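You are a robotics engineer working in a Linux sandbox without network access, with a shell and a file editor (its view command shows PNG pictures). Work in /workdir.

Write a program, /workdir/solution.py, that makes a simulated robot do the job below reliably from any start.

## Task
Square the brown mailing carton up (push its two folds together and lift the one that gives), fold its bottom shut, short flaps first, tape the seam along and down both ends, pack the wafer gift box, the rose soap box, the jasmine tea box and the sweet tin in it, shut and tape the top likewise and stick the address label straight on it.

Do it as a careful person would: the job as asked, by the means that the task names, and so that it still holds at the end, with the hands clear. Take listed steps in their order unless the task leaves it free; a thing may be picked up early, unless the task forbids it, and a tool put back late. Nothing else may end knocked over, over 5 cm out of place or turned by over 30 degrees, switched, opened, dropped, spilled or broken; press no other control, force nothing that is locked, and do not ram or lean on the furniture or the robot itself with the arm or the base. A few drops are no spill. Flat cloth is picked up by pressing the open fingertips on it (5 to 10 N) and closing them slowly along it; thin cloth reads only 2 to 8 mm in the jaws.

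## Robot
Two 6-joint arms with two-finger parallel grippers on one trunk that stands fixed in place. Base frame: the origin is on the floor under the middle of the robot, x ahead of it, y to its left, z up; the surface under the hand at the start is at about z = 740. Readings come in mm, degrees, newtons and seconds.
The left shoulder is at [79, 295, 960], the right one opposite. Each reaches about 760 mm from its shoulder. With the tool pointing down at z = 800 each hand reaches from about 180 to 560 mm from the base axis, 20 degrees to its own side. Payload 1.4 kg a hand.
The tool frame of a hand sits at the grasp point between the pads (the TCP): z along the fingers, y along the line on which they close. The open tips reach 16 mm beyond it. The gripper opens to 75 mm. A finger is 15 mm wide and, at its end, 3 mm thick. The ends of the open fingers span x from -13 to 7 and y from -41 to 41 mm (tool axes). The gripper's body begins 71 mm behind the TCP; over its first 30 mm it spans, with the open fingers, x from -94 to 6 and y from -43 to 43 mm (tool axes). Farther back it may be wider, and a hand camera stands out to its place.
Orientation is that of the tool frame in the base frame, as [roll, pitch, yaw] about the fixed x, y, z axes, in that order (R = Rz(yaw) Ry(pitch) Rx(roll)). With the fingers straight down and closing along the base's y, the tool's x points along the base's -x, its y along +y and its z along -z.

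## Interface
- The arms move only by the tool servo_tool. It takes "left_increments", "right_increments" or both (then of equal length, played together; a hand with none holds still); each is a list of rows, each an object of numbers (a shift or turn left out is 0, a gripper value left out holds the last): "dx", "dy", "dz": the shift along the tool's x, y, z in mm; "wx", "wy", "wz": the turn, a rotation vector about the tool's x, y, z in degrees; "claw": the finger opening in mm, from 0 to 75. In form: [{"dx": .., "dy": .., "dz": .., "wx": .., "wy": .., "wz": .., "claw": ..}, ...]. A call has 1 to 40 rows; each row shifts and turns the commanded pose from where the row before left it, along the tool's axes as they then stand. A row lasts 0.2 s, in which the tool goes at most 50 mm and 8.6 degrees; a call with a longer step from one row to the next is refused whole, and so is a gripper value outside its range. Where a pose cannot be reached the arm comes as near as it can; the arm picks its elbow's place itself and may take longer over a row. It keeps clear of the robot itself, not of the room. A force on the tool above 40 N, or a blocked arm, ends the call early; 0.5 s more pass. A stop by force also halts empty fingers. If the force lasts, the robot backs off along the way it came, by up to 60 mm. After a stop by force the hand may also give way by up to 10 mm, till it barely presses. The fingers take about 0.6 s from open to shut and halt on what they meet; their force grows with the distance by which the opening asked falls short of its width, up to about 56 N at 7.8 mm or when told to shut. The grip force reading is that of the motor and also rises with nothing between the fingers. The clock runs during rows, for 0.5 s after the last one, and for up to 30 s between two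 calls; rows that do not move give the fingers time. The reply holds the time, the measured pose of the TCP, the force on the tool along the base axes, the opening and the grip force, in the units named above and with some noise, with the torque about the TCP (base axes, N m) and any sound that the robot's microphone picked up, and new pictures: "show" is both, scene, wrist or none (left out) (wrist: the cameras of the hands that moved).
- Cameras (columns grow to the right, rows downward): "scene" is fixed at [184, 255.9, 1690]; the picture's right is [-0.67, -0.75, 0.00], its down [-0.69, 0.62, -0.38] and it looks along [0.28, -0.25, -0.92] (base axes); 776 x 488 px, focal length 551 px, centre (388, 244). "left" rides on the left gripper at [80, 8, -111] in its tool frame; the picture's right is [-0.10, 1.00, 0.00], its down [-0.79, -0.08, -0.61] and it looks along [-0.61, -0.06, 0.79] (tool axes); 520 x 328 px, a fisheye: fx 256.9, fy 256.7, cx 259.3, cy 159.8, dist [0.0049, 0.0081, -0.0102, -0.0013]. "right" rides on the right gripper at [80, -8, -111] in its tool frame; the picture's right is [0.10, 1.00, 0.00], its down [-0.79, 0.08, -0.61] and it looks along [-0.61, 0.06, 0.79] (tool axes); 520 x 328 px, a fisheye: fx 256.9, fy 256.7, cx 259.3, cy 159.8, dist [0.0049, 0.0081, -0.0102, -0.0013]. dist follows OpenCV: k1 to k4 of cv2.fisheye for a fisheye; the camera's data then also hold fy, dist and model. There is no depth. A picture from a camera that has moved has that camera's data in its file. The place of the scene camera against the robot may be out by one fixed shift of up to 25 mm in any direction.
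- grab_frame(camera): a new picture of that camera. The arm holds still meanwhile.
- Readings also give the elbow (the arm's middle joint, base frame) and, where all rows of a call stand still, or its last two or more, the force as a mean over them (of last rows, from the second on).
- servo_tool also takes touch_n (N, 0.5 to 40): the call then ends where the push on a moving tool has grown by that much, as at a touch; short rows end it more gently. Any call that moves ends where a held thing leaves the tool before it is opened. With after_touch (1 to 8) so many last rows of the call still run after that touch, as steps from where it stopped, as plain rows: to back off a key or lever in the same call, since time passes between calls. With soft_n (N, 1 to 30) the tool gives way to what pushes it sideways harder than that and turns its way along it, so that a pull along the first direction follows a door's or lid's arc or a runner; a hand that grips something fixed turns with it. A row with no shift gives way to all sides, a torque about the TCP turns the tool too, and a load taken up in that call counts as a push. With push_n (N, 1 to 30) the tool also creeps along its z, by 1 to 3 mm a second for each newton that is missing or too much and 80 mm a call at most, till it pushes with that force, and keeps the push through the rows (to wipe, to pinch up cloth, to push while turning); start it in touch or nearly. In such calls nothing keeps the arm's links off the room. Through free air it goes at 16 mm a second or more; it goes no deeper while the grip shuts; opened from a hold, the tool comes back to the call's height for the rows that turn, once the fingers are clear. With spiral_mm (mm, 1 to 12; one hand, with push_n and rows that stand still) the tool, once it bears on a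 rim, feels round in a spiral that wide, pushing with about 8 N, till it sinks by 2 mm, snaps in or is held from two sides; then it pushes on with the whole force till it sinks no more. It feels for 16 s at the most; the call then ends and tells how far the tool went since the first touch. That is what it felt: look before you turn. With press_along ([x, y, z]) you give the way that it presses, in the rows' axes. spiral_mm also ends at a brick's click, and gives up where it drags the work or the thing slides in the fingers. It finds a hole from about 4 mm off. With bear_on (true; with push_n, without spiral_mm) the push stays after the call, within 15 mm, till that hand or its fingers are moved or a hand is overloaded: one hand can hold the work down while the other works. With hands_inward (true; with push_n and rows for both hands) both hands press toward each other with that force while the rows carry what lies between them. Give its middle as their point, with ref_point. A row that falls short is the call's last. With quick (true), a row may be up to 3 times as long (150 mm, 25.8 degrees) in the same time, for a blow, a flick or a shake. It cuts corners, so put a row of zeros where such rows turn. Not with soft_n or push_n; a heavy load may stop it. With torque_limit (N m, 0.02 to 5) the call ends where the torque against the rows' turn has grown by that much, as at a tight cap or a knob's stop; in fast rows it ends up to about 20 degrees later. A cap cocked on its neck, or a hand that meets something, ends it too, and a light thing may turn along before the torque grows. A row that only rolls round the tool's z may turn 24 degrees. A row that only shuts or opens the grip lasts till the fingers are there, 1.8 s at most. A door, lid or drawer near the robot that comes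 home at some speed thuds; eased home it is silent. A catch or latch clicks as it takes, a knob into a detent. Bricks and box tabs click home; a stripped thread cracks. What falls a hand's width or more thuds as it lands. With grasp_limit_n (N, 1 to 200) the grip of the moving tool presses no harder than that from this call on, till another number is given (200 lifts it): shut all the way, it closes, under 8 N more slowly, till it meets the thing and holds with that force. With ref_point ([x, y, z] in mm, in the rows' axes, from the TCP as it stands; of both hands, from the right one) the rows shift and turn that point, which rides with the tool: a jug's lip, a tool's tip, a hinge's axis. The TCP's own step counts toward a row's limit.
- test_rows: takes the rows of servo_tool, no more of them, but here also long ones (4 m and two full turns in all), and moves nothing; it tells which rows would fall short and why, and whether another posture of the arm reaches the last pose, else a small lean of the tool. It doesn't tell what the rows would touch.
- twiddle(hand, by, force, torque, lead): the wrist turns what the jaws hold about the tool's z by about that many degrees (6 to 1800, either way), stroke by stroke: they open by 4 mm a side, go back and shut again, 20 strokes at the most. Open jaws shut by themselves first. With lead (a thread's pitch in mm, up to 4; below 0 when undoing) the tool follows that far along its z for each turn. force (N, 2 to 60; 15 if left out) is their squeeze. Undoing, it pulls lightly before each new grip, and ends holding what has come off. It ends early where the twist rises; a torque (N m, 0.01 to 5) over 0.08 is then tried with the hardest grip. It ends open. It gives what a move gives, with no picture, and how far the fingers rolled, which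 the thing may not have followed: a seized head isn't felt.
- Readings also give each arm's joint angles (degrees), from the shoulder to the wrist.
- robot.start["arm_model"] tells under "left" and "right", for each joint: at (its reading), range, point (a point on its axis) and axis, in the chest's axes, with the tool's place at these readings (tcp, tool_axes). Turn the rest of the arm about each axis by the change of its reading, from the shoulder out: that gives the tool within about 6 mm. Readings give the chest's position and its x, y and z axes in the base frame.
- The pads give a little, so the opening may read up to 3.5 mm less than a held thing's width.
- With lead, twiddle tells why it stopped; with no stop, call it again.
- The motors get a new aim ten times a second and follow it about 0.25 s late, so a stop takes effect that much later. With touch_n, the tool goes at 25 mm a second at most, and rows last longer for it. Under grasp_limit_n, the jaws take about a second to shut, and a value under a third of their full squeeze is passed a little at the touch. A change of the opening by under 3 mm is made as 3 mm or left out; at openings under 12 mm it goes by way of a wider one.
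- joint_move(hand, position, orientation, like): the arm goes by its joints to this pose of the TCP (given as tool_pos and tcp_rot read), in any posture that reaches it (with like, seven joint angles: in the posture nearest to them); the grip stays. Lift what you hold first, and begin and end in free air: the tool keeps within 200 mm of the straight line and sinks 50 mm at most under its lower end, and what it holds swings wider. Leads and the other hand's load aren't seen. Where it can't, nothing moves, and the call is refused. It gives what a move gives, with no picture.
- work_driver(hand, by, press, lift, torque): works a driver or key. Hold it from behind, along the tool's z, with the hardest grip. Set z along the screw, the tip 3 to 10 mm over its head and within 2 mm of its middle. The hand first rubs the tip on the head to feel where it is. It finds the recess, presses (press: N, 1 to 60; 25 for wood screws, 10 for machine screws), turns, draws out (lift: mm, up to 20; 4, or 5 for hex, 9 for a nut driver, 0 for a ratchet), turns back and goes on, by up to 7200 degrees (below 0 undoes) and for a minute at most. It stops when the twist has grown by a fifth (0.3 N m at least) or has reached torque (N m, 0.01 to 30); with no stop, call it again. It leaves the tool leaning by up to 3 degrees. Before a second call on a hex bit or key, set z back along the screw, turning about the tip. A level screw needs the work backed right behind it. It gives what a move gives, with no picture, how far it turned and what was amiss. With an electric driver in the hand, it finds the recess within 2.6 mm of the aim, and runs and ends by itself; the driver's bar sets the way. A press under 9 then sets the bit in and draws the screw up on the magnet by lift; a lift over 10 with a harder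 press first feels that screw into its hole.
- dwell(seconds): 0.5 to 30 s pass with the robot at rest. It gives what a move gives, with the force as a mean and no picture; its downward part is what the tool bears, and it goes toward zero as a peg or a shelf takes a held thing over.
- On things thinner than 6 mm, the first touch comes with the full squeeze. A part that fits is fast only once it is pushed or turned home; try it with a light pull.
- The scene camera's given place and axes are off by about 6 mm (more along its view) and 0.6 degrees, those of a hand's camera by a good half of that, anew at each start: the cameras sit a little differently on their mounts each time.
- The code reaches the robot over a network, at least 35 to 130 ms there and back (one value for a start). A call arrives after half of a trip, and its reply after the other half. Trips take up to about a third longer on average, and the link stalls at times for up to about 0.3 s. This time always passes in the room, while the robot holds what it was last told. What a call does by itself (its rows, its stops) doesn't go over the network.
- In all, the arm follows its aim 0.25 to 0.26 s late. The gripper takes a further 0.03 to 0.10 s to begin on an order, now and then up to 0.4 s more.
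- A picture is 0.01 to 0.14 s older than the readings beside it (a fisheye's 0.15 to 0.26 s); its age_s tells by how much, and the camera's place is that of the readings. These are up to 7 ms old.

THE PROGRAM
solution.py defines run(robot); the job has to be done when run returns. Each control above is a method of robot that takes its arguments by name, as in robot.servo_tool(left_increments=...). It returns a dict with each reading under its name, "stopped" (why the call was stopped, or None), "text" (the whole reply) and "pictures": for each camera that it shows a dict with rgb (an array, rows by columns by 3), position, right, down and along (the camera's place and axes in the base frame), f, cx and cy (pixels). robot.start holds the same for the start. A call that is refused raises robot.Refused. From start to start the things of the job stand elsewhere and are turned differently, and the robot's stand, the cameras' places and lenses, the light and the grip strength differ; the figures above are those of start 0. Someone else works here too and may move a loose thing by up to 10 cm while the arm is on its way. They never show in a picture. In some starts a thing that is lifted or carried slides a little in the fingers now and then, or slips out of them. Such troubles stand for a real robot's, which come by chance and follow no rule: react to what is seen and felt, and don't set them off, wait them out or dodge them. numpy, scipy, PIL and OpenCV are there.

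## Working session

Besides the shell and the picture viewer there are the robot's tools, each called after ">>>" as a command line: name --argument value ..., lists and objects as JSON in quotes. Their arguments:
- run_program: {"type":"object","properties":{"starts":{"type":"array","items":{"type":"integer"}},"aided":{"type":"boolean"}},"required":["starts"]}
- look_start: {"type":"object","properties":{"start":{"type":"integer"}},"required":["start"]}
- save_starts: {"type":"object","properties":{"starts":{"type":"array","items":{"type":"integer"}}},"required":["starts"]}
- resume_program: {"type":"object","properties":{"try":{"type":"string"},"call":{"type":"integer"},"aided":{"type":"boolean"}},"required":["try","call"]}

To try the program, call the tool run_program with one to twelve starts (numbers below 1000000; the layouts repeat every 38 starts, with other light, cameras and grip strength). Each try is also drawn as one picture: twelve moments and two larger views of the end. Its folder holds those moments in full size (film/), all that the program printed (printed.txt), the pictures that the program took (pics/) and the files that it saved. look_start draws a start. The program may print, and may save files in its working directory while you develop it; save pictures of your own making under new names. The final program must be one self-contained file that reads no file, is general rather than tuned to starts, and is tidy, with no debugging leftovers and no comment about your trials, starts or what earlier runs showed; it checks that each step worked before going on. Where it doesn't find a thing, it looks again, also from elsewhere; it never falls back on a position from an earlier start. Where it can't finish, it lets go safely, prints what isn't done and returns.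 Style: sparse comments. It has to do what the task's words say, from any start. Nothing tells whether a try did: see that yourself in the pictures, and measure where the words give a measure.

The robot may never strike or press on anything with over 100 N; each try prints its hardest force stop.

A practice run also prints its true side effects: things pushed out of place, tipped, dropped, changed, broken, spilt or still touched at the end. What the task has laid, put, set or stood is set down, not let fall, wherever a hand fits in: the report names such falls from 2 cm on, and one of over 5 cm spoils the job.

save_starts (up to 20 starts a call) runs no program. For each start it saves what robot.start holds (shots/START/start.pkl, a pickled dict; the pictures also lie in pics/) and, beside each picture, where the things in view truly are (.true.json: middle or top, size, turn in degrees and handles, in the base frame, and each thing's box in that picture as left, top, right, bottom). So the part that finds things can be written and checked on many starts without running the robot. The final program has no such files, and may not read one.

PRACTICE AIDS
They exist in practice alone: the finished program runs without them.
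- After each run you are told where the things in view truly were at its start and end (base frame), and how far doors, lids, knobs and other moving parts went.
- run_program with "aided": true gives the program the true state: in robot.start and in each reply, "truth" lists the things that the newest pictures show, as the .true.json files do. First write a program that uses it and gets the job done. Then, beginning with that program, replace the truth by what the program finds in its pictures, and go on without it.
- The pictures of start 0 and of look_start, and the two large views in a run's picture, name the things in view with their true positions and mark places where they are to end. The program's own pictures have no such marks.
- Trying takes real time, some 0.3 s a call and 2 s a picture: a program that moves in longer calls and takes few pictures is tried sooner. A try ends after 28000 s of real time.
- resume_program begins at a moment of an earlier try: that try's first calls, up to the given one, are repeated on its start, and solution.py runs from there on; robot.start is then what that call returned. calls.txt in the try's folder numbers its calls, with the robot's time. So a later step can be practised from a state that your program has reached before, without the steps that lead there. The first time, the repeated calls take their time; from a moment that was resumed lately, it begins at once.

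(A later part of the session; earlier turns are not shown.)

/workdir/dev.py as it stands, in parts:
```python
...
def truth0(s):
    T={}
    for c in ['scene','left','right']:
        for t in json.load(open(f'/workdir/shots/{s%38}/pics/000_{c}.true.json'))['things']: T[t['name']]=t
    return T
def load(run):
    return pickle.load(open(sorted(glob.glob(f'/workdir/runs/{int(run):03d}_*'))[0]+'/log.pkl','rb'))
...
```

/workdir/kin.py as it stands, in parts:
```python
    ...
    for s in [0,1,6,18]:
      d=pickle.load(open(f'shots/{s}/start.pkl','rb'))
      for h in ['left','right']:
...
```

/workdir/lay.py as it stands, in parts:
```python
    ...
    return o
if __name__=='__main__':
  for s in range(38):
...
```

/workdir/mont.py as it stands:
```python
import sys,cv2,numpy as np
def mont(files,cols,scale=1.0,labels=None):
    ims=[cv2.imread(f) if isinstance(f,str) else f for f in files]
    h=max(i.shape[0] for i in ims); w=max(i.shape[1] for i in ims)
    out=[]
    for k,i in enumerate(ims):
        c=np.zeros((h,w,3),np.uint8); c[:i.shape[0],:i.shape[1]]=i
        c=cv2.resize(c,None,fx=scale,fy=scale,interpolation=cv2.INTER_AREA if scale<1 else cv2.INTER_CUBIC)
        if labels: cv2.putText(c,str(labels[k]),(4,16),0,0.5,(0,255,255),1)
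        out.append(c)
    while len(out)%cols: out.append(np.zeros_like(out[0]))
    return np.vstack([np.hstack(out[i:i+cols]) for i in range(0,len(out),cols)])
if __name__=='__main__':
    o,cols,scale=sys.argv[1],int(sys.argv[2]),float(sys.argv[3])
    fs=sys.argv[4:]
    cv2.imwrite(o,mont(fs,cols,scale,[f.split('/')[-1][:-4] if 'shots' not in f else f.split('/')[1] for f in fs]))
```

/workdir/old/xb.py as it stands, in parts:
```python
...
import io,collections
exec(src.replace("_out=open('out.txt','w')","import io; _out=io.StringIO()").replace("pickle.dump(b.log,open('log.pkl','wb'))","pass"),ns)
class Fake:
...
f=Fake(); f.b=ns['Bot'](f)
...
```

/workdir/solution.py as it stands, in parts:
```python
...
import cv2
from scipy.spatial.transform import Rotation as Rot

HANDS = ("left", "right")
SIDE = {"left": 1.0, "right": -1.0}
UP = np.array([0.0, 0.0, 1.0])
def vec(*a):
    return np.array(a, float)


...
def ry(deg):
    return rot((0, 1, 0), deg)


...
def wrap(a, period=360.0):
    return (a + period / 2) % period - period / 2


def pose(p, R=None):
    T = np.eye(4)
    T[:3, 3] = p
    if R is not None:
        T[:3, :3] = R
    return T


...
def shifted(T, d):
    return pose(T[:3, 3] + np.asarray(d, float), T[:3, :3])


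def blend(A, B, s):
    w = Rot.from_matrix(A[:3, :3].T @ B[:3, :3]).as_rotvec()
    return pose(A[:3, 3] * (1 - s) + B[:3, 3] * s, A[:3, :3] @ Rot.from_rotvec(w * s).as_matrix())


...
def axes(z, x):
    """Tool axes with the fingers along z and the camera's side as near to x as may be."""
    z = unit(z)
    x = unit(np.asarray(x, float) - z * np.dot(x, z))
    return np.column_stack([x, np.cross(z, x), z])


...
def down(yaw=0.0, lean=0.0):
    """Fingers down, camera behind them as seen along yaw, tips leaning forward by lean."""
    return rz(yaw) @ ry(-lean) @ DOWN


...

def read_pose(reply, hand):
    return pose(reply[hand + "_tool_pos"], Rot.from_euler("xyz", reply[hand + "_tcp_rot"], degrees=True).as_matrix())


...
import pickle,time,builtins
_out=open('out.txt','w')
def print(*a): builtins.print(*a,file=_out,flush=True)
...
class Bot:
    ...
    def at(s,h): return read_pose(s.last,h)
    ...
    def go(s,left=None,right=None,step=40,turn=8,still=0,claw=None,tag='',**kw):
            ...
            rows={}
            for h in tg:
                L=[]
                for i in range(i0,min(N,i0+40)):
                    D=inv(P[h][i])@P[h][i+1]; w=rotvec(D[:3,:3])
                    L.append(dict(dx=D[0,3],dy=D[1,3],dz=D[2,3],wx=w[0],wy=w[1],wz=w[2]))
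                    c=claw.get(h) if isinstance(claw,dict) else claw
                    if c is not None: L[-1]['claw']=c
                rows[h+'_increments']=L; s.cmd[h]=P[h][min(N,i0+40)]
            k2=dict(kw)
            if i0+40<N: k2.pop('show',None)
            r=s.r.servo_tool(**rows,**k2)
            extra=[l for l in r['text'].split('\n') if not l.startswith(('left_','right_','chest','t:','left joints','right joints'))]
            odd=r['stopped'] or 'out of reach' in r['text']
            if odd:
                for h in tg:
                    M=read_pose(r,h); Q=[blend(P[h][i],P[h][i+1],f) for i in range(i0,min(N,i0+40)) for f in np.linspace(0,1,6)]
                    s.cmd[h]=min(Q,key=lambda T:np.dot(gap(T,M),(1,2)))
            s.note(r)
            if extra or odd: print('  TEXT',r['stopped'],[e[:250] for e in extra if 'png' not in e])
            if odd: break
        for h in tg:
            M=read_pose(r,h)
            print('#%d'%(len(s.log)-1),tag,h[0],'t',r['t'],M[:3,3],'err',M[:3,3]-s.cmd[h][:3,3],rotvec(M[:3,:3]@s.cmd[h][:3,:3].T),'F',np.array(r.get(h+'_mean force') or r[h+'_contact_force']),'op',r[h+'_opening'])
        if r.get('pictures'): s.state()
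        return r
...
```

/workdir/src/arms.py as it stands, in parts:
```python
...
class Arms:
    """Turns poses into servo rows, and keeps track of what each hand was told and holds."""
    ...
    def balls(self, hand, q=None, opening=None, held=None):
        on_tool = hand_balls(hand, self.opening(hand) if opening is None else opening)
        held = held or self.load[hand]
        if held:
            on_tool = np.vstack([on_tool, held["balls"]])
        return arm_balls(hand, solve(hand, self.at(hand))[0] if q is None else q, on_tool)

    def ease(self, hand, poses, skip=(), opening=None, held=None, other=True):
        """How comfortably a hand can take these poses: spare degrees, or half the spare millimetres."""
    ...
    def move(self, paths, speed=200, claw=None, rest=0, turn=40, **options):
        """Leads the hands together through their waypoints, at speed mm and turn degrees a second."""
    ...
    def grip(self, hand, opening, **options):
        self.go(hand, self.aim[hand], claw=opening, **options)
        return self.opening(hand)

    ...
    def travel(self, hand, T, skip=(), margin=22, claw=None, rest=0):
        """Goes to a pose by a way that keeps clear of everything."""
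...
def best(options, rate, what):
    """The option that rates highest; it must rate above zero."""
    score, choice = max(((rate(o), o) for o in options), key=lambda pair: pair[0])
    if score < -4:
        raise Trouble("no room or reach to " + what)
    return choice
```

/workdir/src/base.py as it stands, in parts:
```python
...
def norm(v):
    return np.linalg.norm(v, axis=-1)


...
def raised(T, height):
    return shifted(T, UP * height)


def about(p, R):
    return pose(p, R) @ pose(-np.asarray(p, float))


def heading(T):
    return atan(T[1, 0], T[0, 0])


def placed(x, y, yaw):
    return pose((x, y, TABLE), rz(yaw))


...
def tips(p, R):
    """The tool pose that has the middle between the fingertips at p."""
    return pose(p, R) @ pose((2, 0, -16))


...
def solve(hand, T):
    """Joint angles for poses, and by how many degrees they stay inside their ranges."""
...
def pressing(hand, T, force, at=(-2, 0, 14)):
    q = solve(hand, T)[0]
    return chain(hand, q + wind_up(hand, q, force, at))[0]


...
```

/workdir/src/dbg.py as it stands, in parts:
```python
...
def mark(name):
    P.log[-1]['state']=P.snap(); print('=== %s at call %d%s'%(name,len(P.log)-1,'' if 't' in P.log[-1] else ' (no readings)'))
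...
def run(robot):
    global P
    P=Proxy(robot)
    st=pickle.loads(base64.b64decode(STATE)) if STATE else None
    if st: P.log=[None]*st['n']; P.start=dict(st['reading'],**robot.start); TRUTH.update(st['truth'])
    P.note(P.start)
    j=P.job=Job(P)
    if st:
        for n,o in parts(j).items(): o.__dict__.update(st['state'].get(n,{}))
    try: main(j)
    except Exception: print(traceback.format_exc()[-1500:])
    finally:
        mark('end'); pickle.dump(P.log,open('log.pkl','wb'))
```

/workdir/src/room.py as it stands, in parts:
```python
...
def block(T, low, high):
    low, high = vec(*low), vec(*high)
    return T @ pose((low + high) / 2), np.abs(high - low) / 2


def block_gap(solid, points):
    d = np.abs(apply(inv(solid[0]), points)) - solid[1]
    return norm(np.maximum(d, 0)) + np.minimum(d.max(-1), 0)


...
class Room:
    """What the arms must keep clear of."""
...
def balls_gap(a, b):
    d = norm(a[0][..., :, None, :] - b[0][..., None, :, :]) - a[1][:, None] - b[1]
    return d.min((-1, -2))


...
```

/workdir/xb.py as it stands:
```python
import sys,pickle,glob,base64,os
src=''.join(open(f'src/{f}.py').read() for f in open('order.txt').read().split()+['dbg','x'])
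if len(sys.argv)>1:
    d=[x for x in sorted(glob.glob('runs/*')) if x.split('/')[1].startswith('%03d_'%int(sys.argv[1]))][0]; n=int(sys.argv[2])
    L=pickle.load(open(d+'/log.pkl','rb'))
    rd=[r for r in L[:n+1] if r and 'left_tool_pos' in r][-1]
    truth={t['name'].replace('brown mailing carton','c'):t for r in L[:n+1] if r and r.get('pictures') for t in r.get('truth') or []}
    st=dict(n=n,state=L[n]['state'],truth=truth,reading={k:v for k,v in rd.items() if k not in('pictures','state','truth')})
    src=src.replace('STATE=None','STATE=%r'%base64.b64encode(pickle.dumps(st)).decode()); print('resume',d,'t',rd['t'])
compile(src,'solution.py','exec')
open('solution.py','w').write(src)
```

View /workdir/v/a.png

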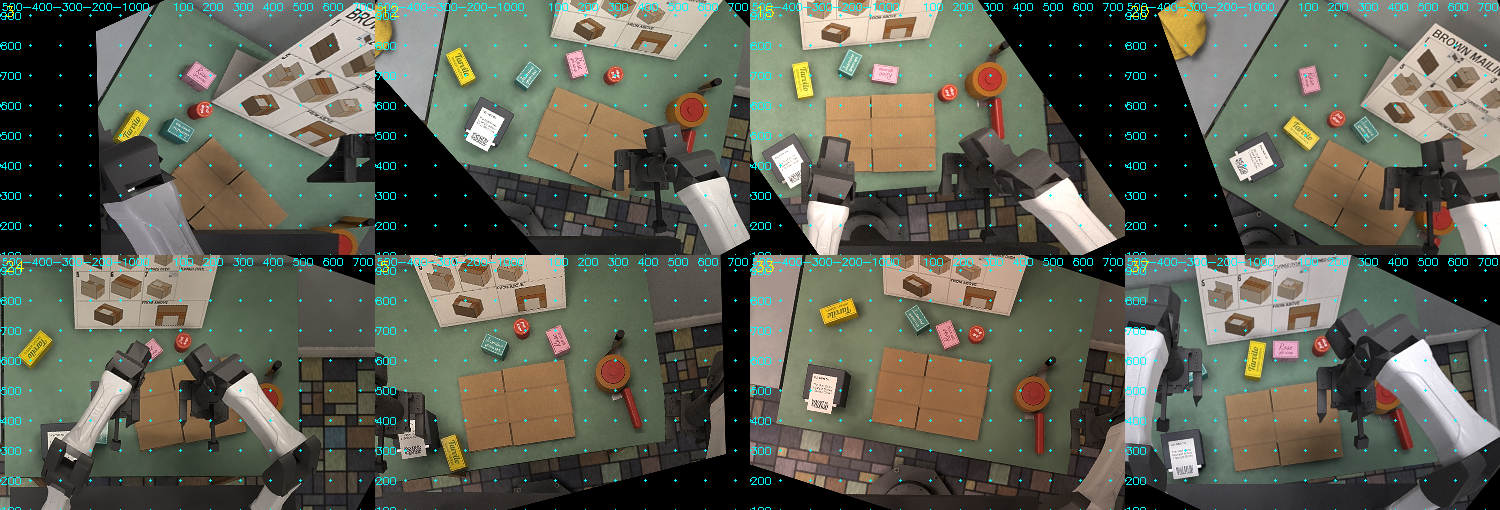

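```bash
cd /workdir && cat > src/truth.py <<'E'


GOODS = {"wafer gift box": (110, 50, 34), "rose soap box": (80, 52, 30), "jasmine tea box": (75, 50, 38), "sweet tin": (52, 52, 35)}


class Eyes:
    def __init__(self, robot, arms):
        self.robot, self.arms = robot, arms

    def survey(self):
        self.robot.grab_frame(camera="scene")
        def P(n, d=0):
            t = TRUTH[n]
            return placed(*(t.get('centre') or t['top'])[:2], t['yaw'] + d)
        o = {n: P(n) for n in GOODS}
        o.update(flat=P('c inside', 90) @ pose((45, 0, 0)), gun=P('red tape gun'), feeder=P('label feeder', 90))
        return o

    def carton(self, guess, shape):
        self.robot.grab_frame(camera="scene")
        t = TRUTH['c inside']
        yaw = heading(guess) + wrap(t['yaw'] + 90 - heading(guess), 180)
        T = placed(*t['top'][:2], yaw)
        if shape == "lying":
            T = T @ pose((45, 0, 0))
        print('   carton', shape, T[:2, 3], yaw, 'guess', guess[:2, 3], heading(guess))
        return T
E
cat > src/job.py <<'E'


# ---------------------------------------------------------------- the job
# A carton's frame lies on the table under its middle: x away from the robot, y to the left along the seam.

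HALF_W, HALF_L, WALL, FLAP, BOARD = 75.0, 105.0, 101.0, 76.0, 3.8
OUT_W, OUT_L = HALF_W + BOARD, HALF_L + BOARD
HALF_TUBE = WALL / 2 + FLAP
RIM = {"bottom": FLAP + WALL, "top": BOARD + WALL}
PARK = {h: pose((290, 430 * SIDE[h], 960), down(20 * SIDE[h], 10)) for h in HANDS}
ROLLER, ROLL, GUN_LEVEL = vec(141.5, -50.5, 0), vec(35, 7.5, 0), 29.0


def gun_blocks(T):
    return [block(T, (-154, -30, 0), (-20, -5, 47)), block(T, (-22, -50, 0), (92, 64, 58)),
            block(T, (90, -64, 0), (155, 0, 56))]


class Job:
    def __init__(self, robot):
        self.robot, self.room = robot, Room()
        self.arms = Arms(robot, self.room)
        self.eyes = Eyes(robot, self.arms)
        self.things, self.carton, self.spot = {}, None, None

    def note(self, name, T):
        self.things[name] = T
        if name == "gun":
            self.room.solids[name] = gun_blocks(T)
        elif name == "feeder":
            self.room.solids[name] = [block(T, (-60, -61, 0), (60, 61, 76)), block(T, (-86, -40, 70), (0, 40, 78))]
        else:
            x, y, z = GOODS[name]
            self.room.solids[name] = [block(T, (-x / 2, -y / 2, 0), (x / 2, y / 2, z))]

    def note_carton(self, T, low, high):
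        self.carton = T
        self.room.solids["carton"] = [block(T, low, high)]

    def park(self, *hands):
        for h in hands:
            self.arms.travel(h, PARK[h])

    def survey(self):
        self.park(*HANDS)
        found = self.eyes.survey()
        self.note_carton(found.pop("flat"), (-HALF_TUBE, -255, 0), (HALF_TUBE, HALF_L, 14))
        for name, T in found.items():
            self.note(name, T)
        self.spot = placed(420, -70, 20)

    def square_up(self):
        arms, F = self.arms, self.carton
        fold = {LEFT: HALF_L, RIGHT: -HALF_L - 2 * HALF_W}
        slide = 60

        def finger(h, style, y, z):
            x, lean, roll = style
            return F @ tips((x, y, z), down(0, lean, -SIDE[h] * roll))

        def track(h, style, angle, squeeze=0, level=0):
            y, z = fold[h] - slide * (1 - cos(angle)), level
            if h == RIGHT:
                y, z = y + 2 * HALF_W * (1 - cos(angle)), z + max(2 * HALF_W * sin(angle) - 10, 0)
            return finger(h, style, y - SIDE[h] * squeeze, z)

        def rate(h, style):
            poses = [track(h, style, 0, -18), track(h, style, 0), track(h, style, 80)]
            room = min(arms.ease(h, poses, ("table", "carton"), 0, other=False), 8)
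            return room - 0.04 * abs(style[1]) - 0.1 * abs(style[2] - (30 if h == LEFT else 42))

        def styles(x):
            return {h: max(product([x], (0, -15, 15, 30), (22, 30, 42)), key=lambda s: rate(h, s)) for h in HANDS}

        style = best(map(styles, (0, 15, -15, 30, -30)),
                     lambda s: min(rate(h, s[h]) for h in HANDS) - 0.04 * abs(s[LEFT][0]), "get at the folds")
        for h in HANDS:
            arms.travel(h, track(h, style[h], 0, -18, 50), claw=0)
        arms.move({h: track(h, style[h], 0, -18, 14) for h in HANDS})
        arms.move({h: pressing(h, track(h, style[h], 0, -18, -2), -4 * UP) for h in HANDS}, speed=40, rest=2)
        level = {h: (arms.at(h) - track(h, style[h], 0))[2, 3] - 2 for h in HANDS}
        print('style', style, level)
        arms.move({h: track(h, style[h], 0, 20, level[h]) for h in HANDS}, speed=40, rest=2)
        arms.move({h: [track(h, style[h], a, 20 - a / 5, level[h]) for a in (10, 20, 35, 50, 65, 80)] for h in HANDS},
                  speed=70, rest=2)
        F = F @ pose((0, -slide * (1 - cos(80)), 0))

        def corner(angle, depth, lean):
            roll = max(80 - angle / 2, 20)
            edge = vec(style[RIGHT][0], -HALF_L - 2 * HALF_W * cos(angle), 3 + 2 * HALF_W * sin(angle))
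            return F @ tips(edge + depth * vec(0, sin(roll), -cos(roll)), down(0, lean, roll))

        lean = best((10, 0, 20, 30, -10), lambda l: min(8, arms.ease(
            RIGHT, [corner(80, -30, l), corner(138, 30, l)], ("carton",), other=False)), "square the carton")
        arms.go(RIGHT, corner(78, 10, lean), claw=44, speed=60, rest=1)
        arms.go(RIGHT, [corner(a, 32, lean) for a in (85, 95)], speed=60)
        away = shifted(arms.aim[LEFT], F[:3, :3] @ vec(0, 40, 70))
        arms.go(LEFT, away)
        self.note_carton(F, (-HALF_TUBE, -OUT_L, 0), (HALF_TUBE, OUT_L + 20, 2 * OUT_W))
        self.park(LEFT)
        arms.go(RIGHT, [corner(a, 30, lean) for a in (110, 122, 132, 138)], speed=70, rest=2, show="scene")
        arms.go(RIGHT, [corner(a, 15, lean) for a in (132, 120, 105, 90)] + [corner(85, -30, lean)], speed=90)
        self.note_carton(F, (-HALF_TUBE, -OUT_L, 0), (HALF_TUBE, OUT_L, 2 * OUT_W))

    def stand_up(self):
        """Takes the lying carton by its upper near flap, and stands it on its far end at the work spot."""
        arms = self.arms
        self.park(RIGHT)
        F = self.eyes.carton(self.carton, "lying")
        self.note_carton(F, (-HALF_TUBE, -OUT_L, 0), (HALF_TUBE, OUT_L, 2 * OUT_W))
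        heel = vec(HALF_TUBE, 0, 0)
        end = self.spot @ pose((-OUT_W, 0, 0), ry(90)) @ pose(-heel)

        def pinch(body, bend, slant, y):
            z = vec(cos(slant), sin(slant), 0)
            hinge = body @ pose((-WALL / 2, y, 2 * OUT_W - BOARD / 2), ry(bend))
            return hinge @ pose((-56, 0, 0), axes(z, np.sign(slant) * np.cross(z, UP)))

        def path(slant, y):
            tipped = [F @ about(heel, ry(a)) for a in (0, 15, 30, 45, 60)]
            bodies = tipped + [raised(blend(tipped[-1], end, s), 50) for s in (0.25, 0.6, 1)] + [raised(end, 18), end]
            return [pinch(B, bend, slant, y) for B, bend in zip(bodies, (25, 25, 25, 20, 10, 3, -3, -6, -6, -2))]

        def entry(slant, y):
            T = pose(pinch(F, 3, slant, y)[:3, 3], pinch(F, 25, slant, y)[:3, :3])
            return [T @ pose((0, 0, -62)), T]

        def rate(option):
            hand, slant, y = option
            poses = entry(slant, y) + path(slant, y)
            room = arms.ease(hand, poses + [poses[-1] @ pose((0, 0, -60))], ("carton",), 45, other=False)
            return min(room, 10) - 0.1 * abs(y) - 0.03 * abs(abs(slant) - 45)

        hand, *way = best([(h, -SIDE[h] * s, y) for h in (RIGHT, LEFT) for s in (20, 32, 45, 58) for y in (0, -20, 20)],
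                          rate, "stand the carton up")
        print('stand', hand, way, rate((hand, *way)))
        arms.travel(hand, entry(*way)[0], claw=45)
        arms.go(hand, entry(*way)[1], speed=100)
        poses = path(*way)
        arms.go(hand, poses[0], claw=0, speed=40, rest=2)
        arms.go(hand, poses[1:-1], speed=120, turn=25)
        arms.go(hand, poses[-1], speed=40, rest=1, show="scene")
        arms.grip(hand, 45)
        arms.go(hand, poses[-1] @ pose((0, 0, -65)), speed=120)
        self.note_carton(self.spot, (-OUT_W, -OUT_L, 0), (OUT_W, OUT_L, 2 * HALF_TUBE))

    def fold_short(self, end):
        arms = self.arms
        S = self.eyes.carton(self.carton, "standing")
        self.note_carton(S, (-OUT_W, -OUT_L, 0), (OUT_W, OUT_L, RIM[end] + FLAP))
        hinge = RIM[end] - BOARD

        def finger(h, style, angle, out=BOARD + 6):
            lean, roll = style
            y = HALF_L - 56 * sin(angle) + out * cos(angle)
            z = hinge + 56 * cos(angle) + (out - 4) * sin(angle)
            return S @ tips((0, SIDE[h] * y, z), down(-90 * SIDE[h], lean + 15 * (1 - min(angle, 90) / 90), SIDE[h] * roll))

        def path(h, style):
            return [finger(h, style, 0, 30)] + [finger(h, style, a) for a in (0, 20, 40, 60, 80, 100, 120, 138)]

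        style = {h: best(product((35, 30), (0, 8, 16, -8)), lambda s: min(8, arms.ease(
            h, path(h, s), ("carton",), 30, other=False)) - 0.2 * abs(s[1]), "fold the short flaps") for h in HANDS}
        print(style)
        for h in (RIGHT, LEFT):
            arms.travel(h, path(h, style[h])[0], claw=30)
        arms.move({h: path(h, style[h])[:5] for h in HANDS}, speed=70, show="both")
        arms.move({h: path(h, style[h])[5:] for h in HANDS}, speed=70, rest=2, show="both")
        arms.move({h: [finger(h, style[h], 100), finger(h, style[h], 50), finger(h, style[h], 0, 50)] for h in HANDS},
                  speed=120, show="both")

    def fold_long(self, end):
        arms = self.arms
        S = self.eyes.carton(self.carton, "standing")
        self.note_carton(S, (-OUT_W, -OUT_L, 0), (OUT_W, OUT_L, RIM[end] + FLAP))

        def finger(h, style, angle, out=BOARD + 5):
            yaw, lean = style
            x = HALF_W - 54 * sin(angle) + out * cos(angle)
            z = RIM[end] + 54 * cos(angle) + (out - 4) * sin(angle)
            return S @ tips((SIDE[h] * x, 0, z), down(yaw, lean) if h == RIGHT else ry(28) @ down(yaw - 90, lean - 30))

        def path(h, style):
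            return [finger(h, style, 0, 30)] + [finger(h, style, a) for a in (0, 20, 40, 60, 80, 92)]

        style = {h: best(product((0, 15, -15), (55, 65, 75)), lambda s: min(8, arms.ease(
            h, path(h, s), ("carton",), 0, other=False)) - 0.1 * abs(s[0]), "fold the long flaps") for h in HANDS}
        print(style)
        for h in HANDS:
            arms.travel(h, path(h, style[h])[0], claw=0)
        arms.move({h: path(h, style[h])[:4] for h in HANDS}, speed=70, show="both")
        arms.move({h: path(h, style[h])[4:] + [pressing(h, path(h, style[h])[-1], -9 * UP)] for h in HANDS},
                  speed=70, rest=2, show="both")
        arms.move({h: path(h, style[h])[::-2] for h in HANDS}, speed=120, show="both")
E
echo "base cam room arms truth job" > order.txt
cat > src/x.py <<'E'
def main(j):
    j.survey(); j.square_up(); mark('squared'); j.stand_up(); mark('stood'); j.fold_short('bottom'); mark('short'); j.fold_long('bottom')
E
cat > dry.py <<'E'
import sys,pickle,io,json,numpy as np
from dev import truth0
src=open('solution.py').read().replace("_out=open('out.txt','w')","import io; _out=io.StringIO()").replace("pickle.dump(P.log,open('log.pkl','wb'))","pass")
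def dry(s):
    ns={}; exec(compile(src,'solution.py','exec'),ns)
    class Fake:
        Refused=type('Refused',(Exception,),{})
        def __init__(f):
            f.start=dict(pickle.load(open(f'shots/{s}/start.pkl','rb')),truth=list(truth0(s).values()))
            if ns['STATE']: f.start=pickle.loads(ns['base64'].b64decode(ns['STATE']))['reading']
            f.o=dict(f.start,stopped=None,text='',pictures={}); f.T={h:ns['read_pose'](f.o,h) for h in('left','right')}
        def servo_tool(f,**k):
            for h in f.T:
                rows=k.get(h+'_increments',[])
                for r in rows:
                    d=[r['dx'],r['dy'],r['dz']]; w=[r['wx'],r['wy'],r['wz']]
                    assert np.linalg.norm(d)<=50 and np.linalg.norm(w)<=8.6,(d,w)
                    f.T[h]=f.T[h]@ns['pose'](d,ns['turned'](w))
                    if 'claw' in r: f.o[h+'_opening']=r['claw']
                if rows: n=len(rows)
                f.o[h+'_tool_pos']=f.T[h][:3,3]; f.o[h+'_tcp_rot']=ns['Rotation'].from_matrix(f.T[h][:3,:3]).as_euler('xyz',degrees=True)
            f.o['t']=round(f.o['t']+n*.2+.6,1)
            return dict(f.o)
        def grab_frame(f,**k): return dict(f.o)
        dwell=grab_frame
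    ns['run'](Fake()); return ns['_out'].getvalue()
if __name__=='__main__':
    t=dry(int(sys.argv[1])).split('\n')
    print('\n'.join(l for l in t if not l.startswith('#'))); print([l for l in t if l.startswith('#')][-1:])
E
python3 xb.py && python3 dry.py 35
```

```text
    T bbf=0 btf=0 bw=178 fbf=0 ftf=0 lbf=0 ltf=0 lw=2 c inside [383   0 818] -94.0 ; red tape [ 411 -414  769] 6.0 0;
style {'left': (15, -15, 22), 'right': (15, 15, 22)} {'left': np.float64(-18.581379520156815), 'right': np.float64(-12.794100881595682)}
=== squared at call 15
   carton lying [427.9  -3.1] -4.0 guess [424.4 -52.6] -4.0
stand left [-58.0, 0] -1.1619978734368739
=== stood at call 24
   carton standing [383.   0.] -4.0 guess [420. -70.] 20.0
{'left': (35, 0), 'right': (35, 0)}
=== short at call 30
   carton standing [383.   0.] -4.0 guess [383.   0.] -4.0
Traceback (most recent call last):
  File "solution.py", line 749, in run
    try: main(j)
         ~~~~^^^
  File "solution.py", line 754, in main
    j.survey(); j.square_up(); mark('squared'); j.stand_up(); mark('stood'); j.fold_short('bottom'); mark('short'); j.fold_long('bottom')
                                                                                                                    ~~~~~~~~~~~^^^^^^^^^^
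  File "solution.py", line 690, in fold_long
    style = {h: best(product((0, 15, -15), (55, 65, 75)), lambda s: min(8, arms.ease(
                ~~~~^^^^^^^^^^^^^^^^^^^^^^^^^^^^^^^^^^^^^^^^^^^^^^^^^^^^^^^^^^^^^^^^^
  File "solution.py", line 476, in best
    raise Trouble("no room or reach to " + what)
Trouble: no room or reach to fold the long flaps

=== end at call 31

['#30 dry/fold_short r t 63.2 [ 371 -168  978] e [0 0 0] F [ 0.4 -0.8  0.2] op 30.0']
```

```bash
cd /workdir && cat >> src/dbg.py <<'E'
VERB=[False]
_ease=Arms.ease
def ease(s,hand,poses,skip=(),opening=None,held=None,other=True):
    v=_ease(s,hand,poses,skip,opening,held,other)
    if VERB[0]:
        q,sp=solve(hand,np.reshape(poses,(-1,4,4))); k=int(np.argmin(sp)); b=s.balls(hand,q,opening,held)
        G={n:np.min([block_gap(x,b[0])-b[1] for x in S],0) for n,S in s.room.solids.items() if n not in skip and S}
        n=min(G,key=lambda n:G[n].min())
        print('      ease %s %.0f: spare %.0f at %d %s; %s %.0f at %s; other %.0f'%(hand,v,sp[k],k,np.int_(q[k]),n,G[n].min(),np.int_(np.unravel_index(G[n].argmin(),G[n].shape)),balls_gap(b,s.balls(OTHER[hand])).min() if other else 999))
    return v
Arms.ease=ease
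_best=best
def best(options,rate,what):
    options=list(options); t=time.time()
    sc,ch=max(((rate(o),o) for o in options),key=lambda p:p[0])
    print('   best',what,'%.1f'%sc,str(ch).replace('\n','').replace('np.float64','')[:150],'(%d, %.1fs)'%(len(options),time.time()-t))
    VERB[0]=True; rate(ch); VERB[0]=False
    return _best([ch],rate,what)
E
sed -i "/print('style'/d; /print('stand'/d; /print(style)/d" src/job.py; python3 xb.py && python3 dry.py 35 | grep -v '^  File\|^    [a-z ]*[~^]'
```

```text
    T bbf=0 btf=0 bw=178 fbf=0 ftf=0 lbf=0 ltf=0 lw=2 c inside [383   0 818] -94.0 ; red tape [ 411 -414  769] 6.0 0;
   best get at the folds 0.0 {'left': (15, -15, 22), 'right': (15, 15, 22)} (5, 0.0s)
      ease left 6: spare 9 at 2 [-21  75  42  69 115 -18]; wafer gift box 12 at [0 9]; other 999
      ease right 3: spare 50 at 2 [  7  18 105  36  71  11]; gun 6 at [ 0 18]; other 999
   best square the carton 8.0 10 (5, 0.0s)
      ease right 32: spare 38 at 0 [-3 22 97 49 50  0]; robot 65 at [ 1 33]; other 999
=== squared at call 15
   carton lying [427.9  -3.1] -4.0 guess [424.4 -52.6] -4.0
   best stand the carton up -1.2 ('left', -58.0, 0) (24, 0.0s)
      ease left -1: spare -1 at 0 [-41   1 174 -72 112  73]; robot 22 at [ 0 19]; other 999
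=== stood at call 24
   carton standing [383.   0.] -4.0 guess [420. -70.] 20.0
   best fold the short flaps 8.0 (35, 0) (8, 0.0s)
      ease left 22: spare 22 at 0 [ -8  14  94  65 139  82]; robot 74 at [ 8 33]; other 999
   best fold the short flaps 8.0 (35, 0) (8, 0.0s)
      ease right 34: spare 34 at 0 [  9   4 107  52  41 -69]; robot 76 at [ 8 33]; other 999
=== short at call 30
   carton standing [383.   0.] -4.0 guess [383.   0.] -4.0
   best fold the long flaps -82.1 (15, 75) (9, 0.0s)
      ease left -81: spare -31 at 0 [-23  64  13  95 134  41]; robot 41 at [ 0 33]; other 999
Traceback (most recent call last):
Trouble: no room or reach to fold the long flaps

=== end at call 31

['#30 dry/fold_short r t 63.2 [ 371 -168  978] e [0 0 0] F [ 0.4 -0.8  0.2] op 30.0']
```

```bash
cd /workdir && ls && wc -l src/*.py
```

```text
crop.py
dev.py
dry.py
kin.py
lay.py
mont.py
old
order.txt
pics
runs
shots
show.py
solution.py
src
start0
v
xb.py
  130 src/arms.py
  206 src/base.py
   45 src/cam.py
   72 src/dbg.py
  190 src/job.py
   96 src/room.py
   27 src/truth.py
    2 src/x.py
  768 total
```

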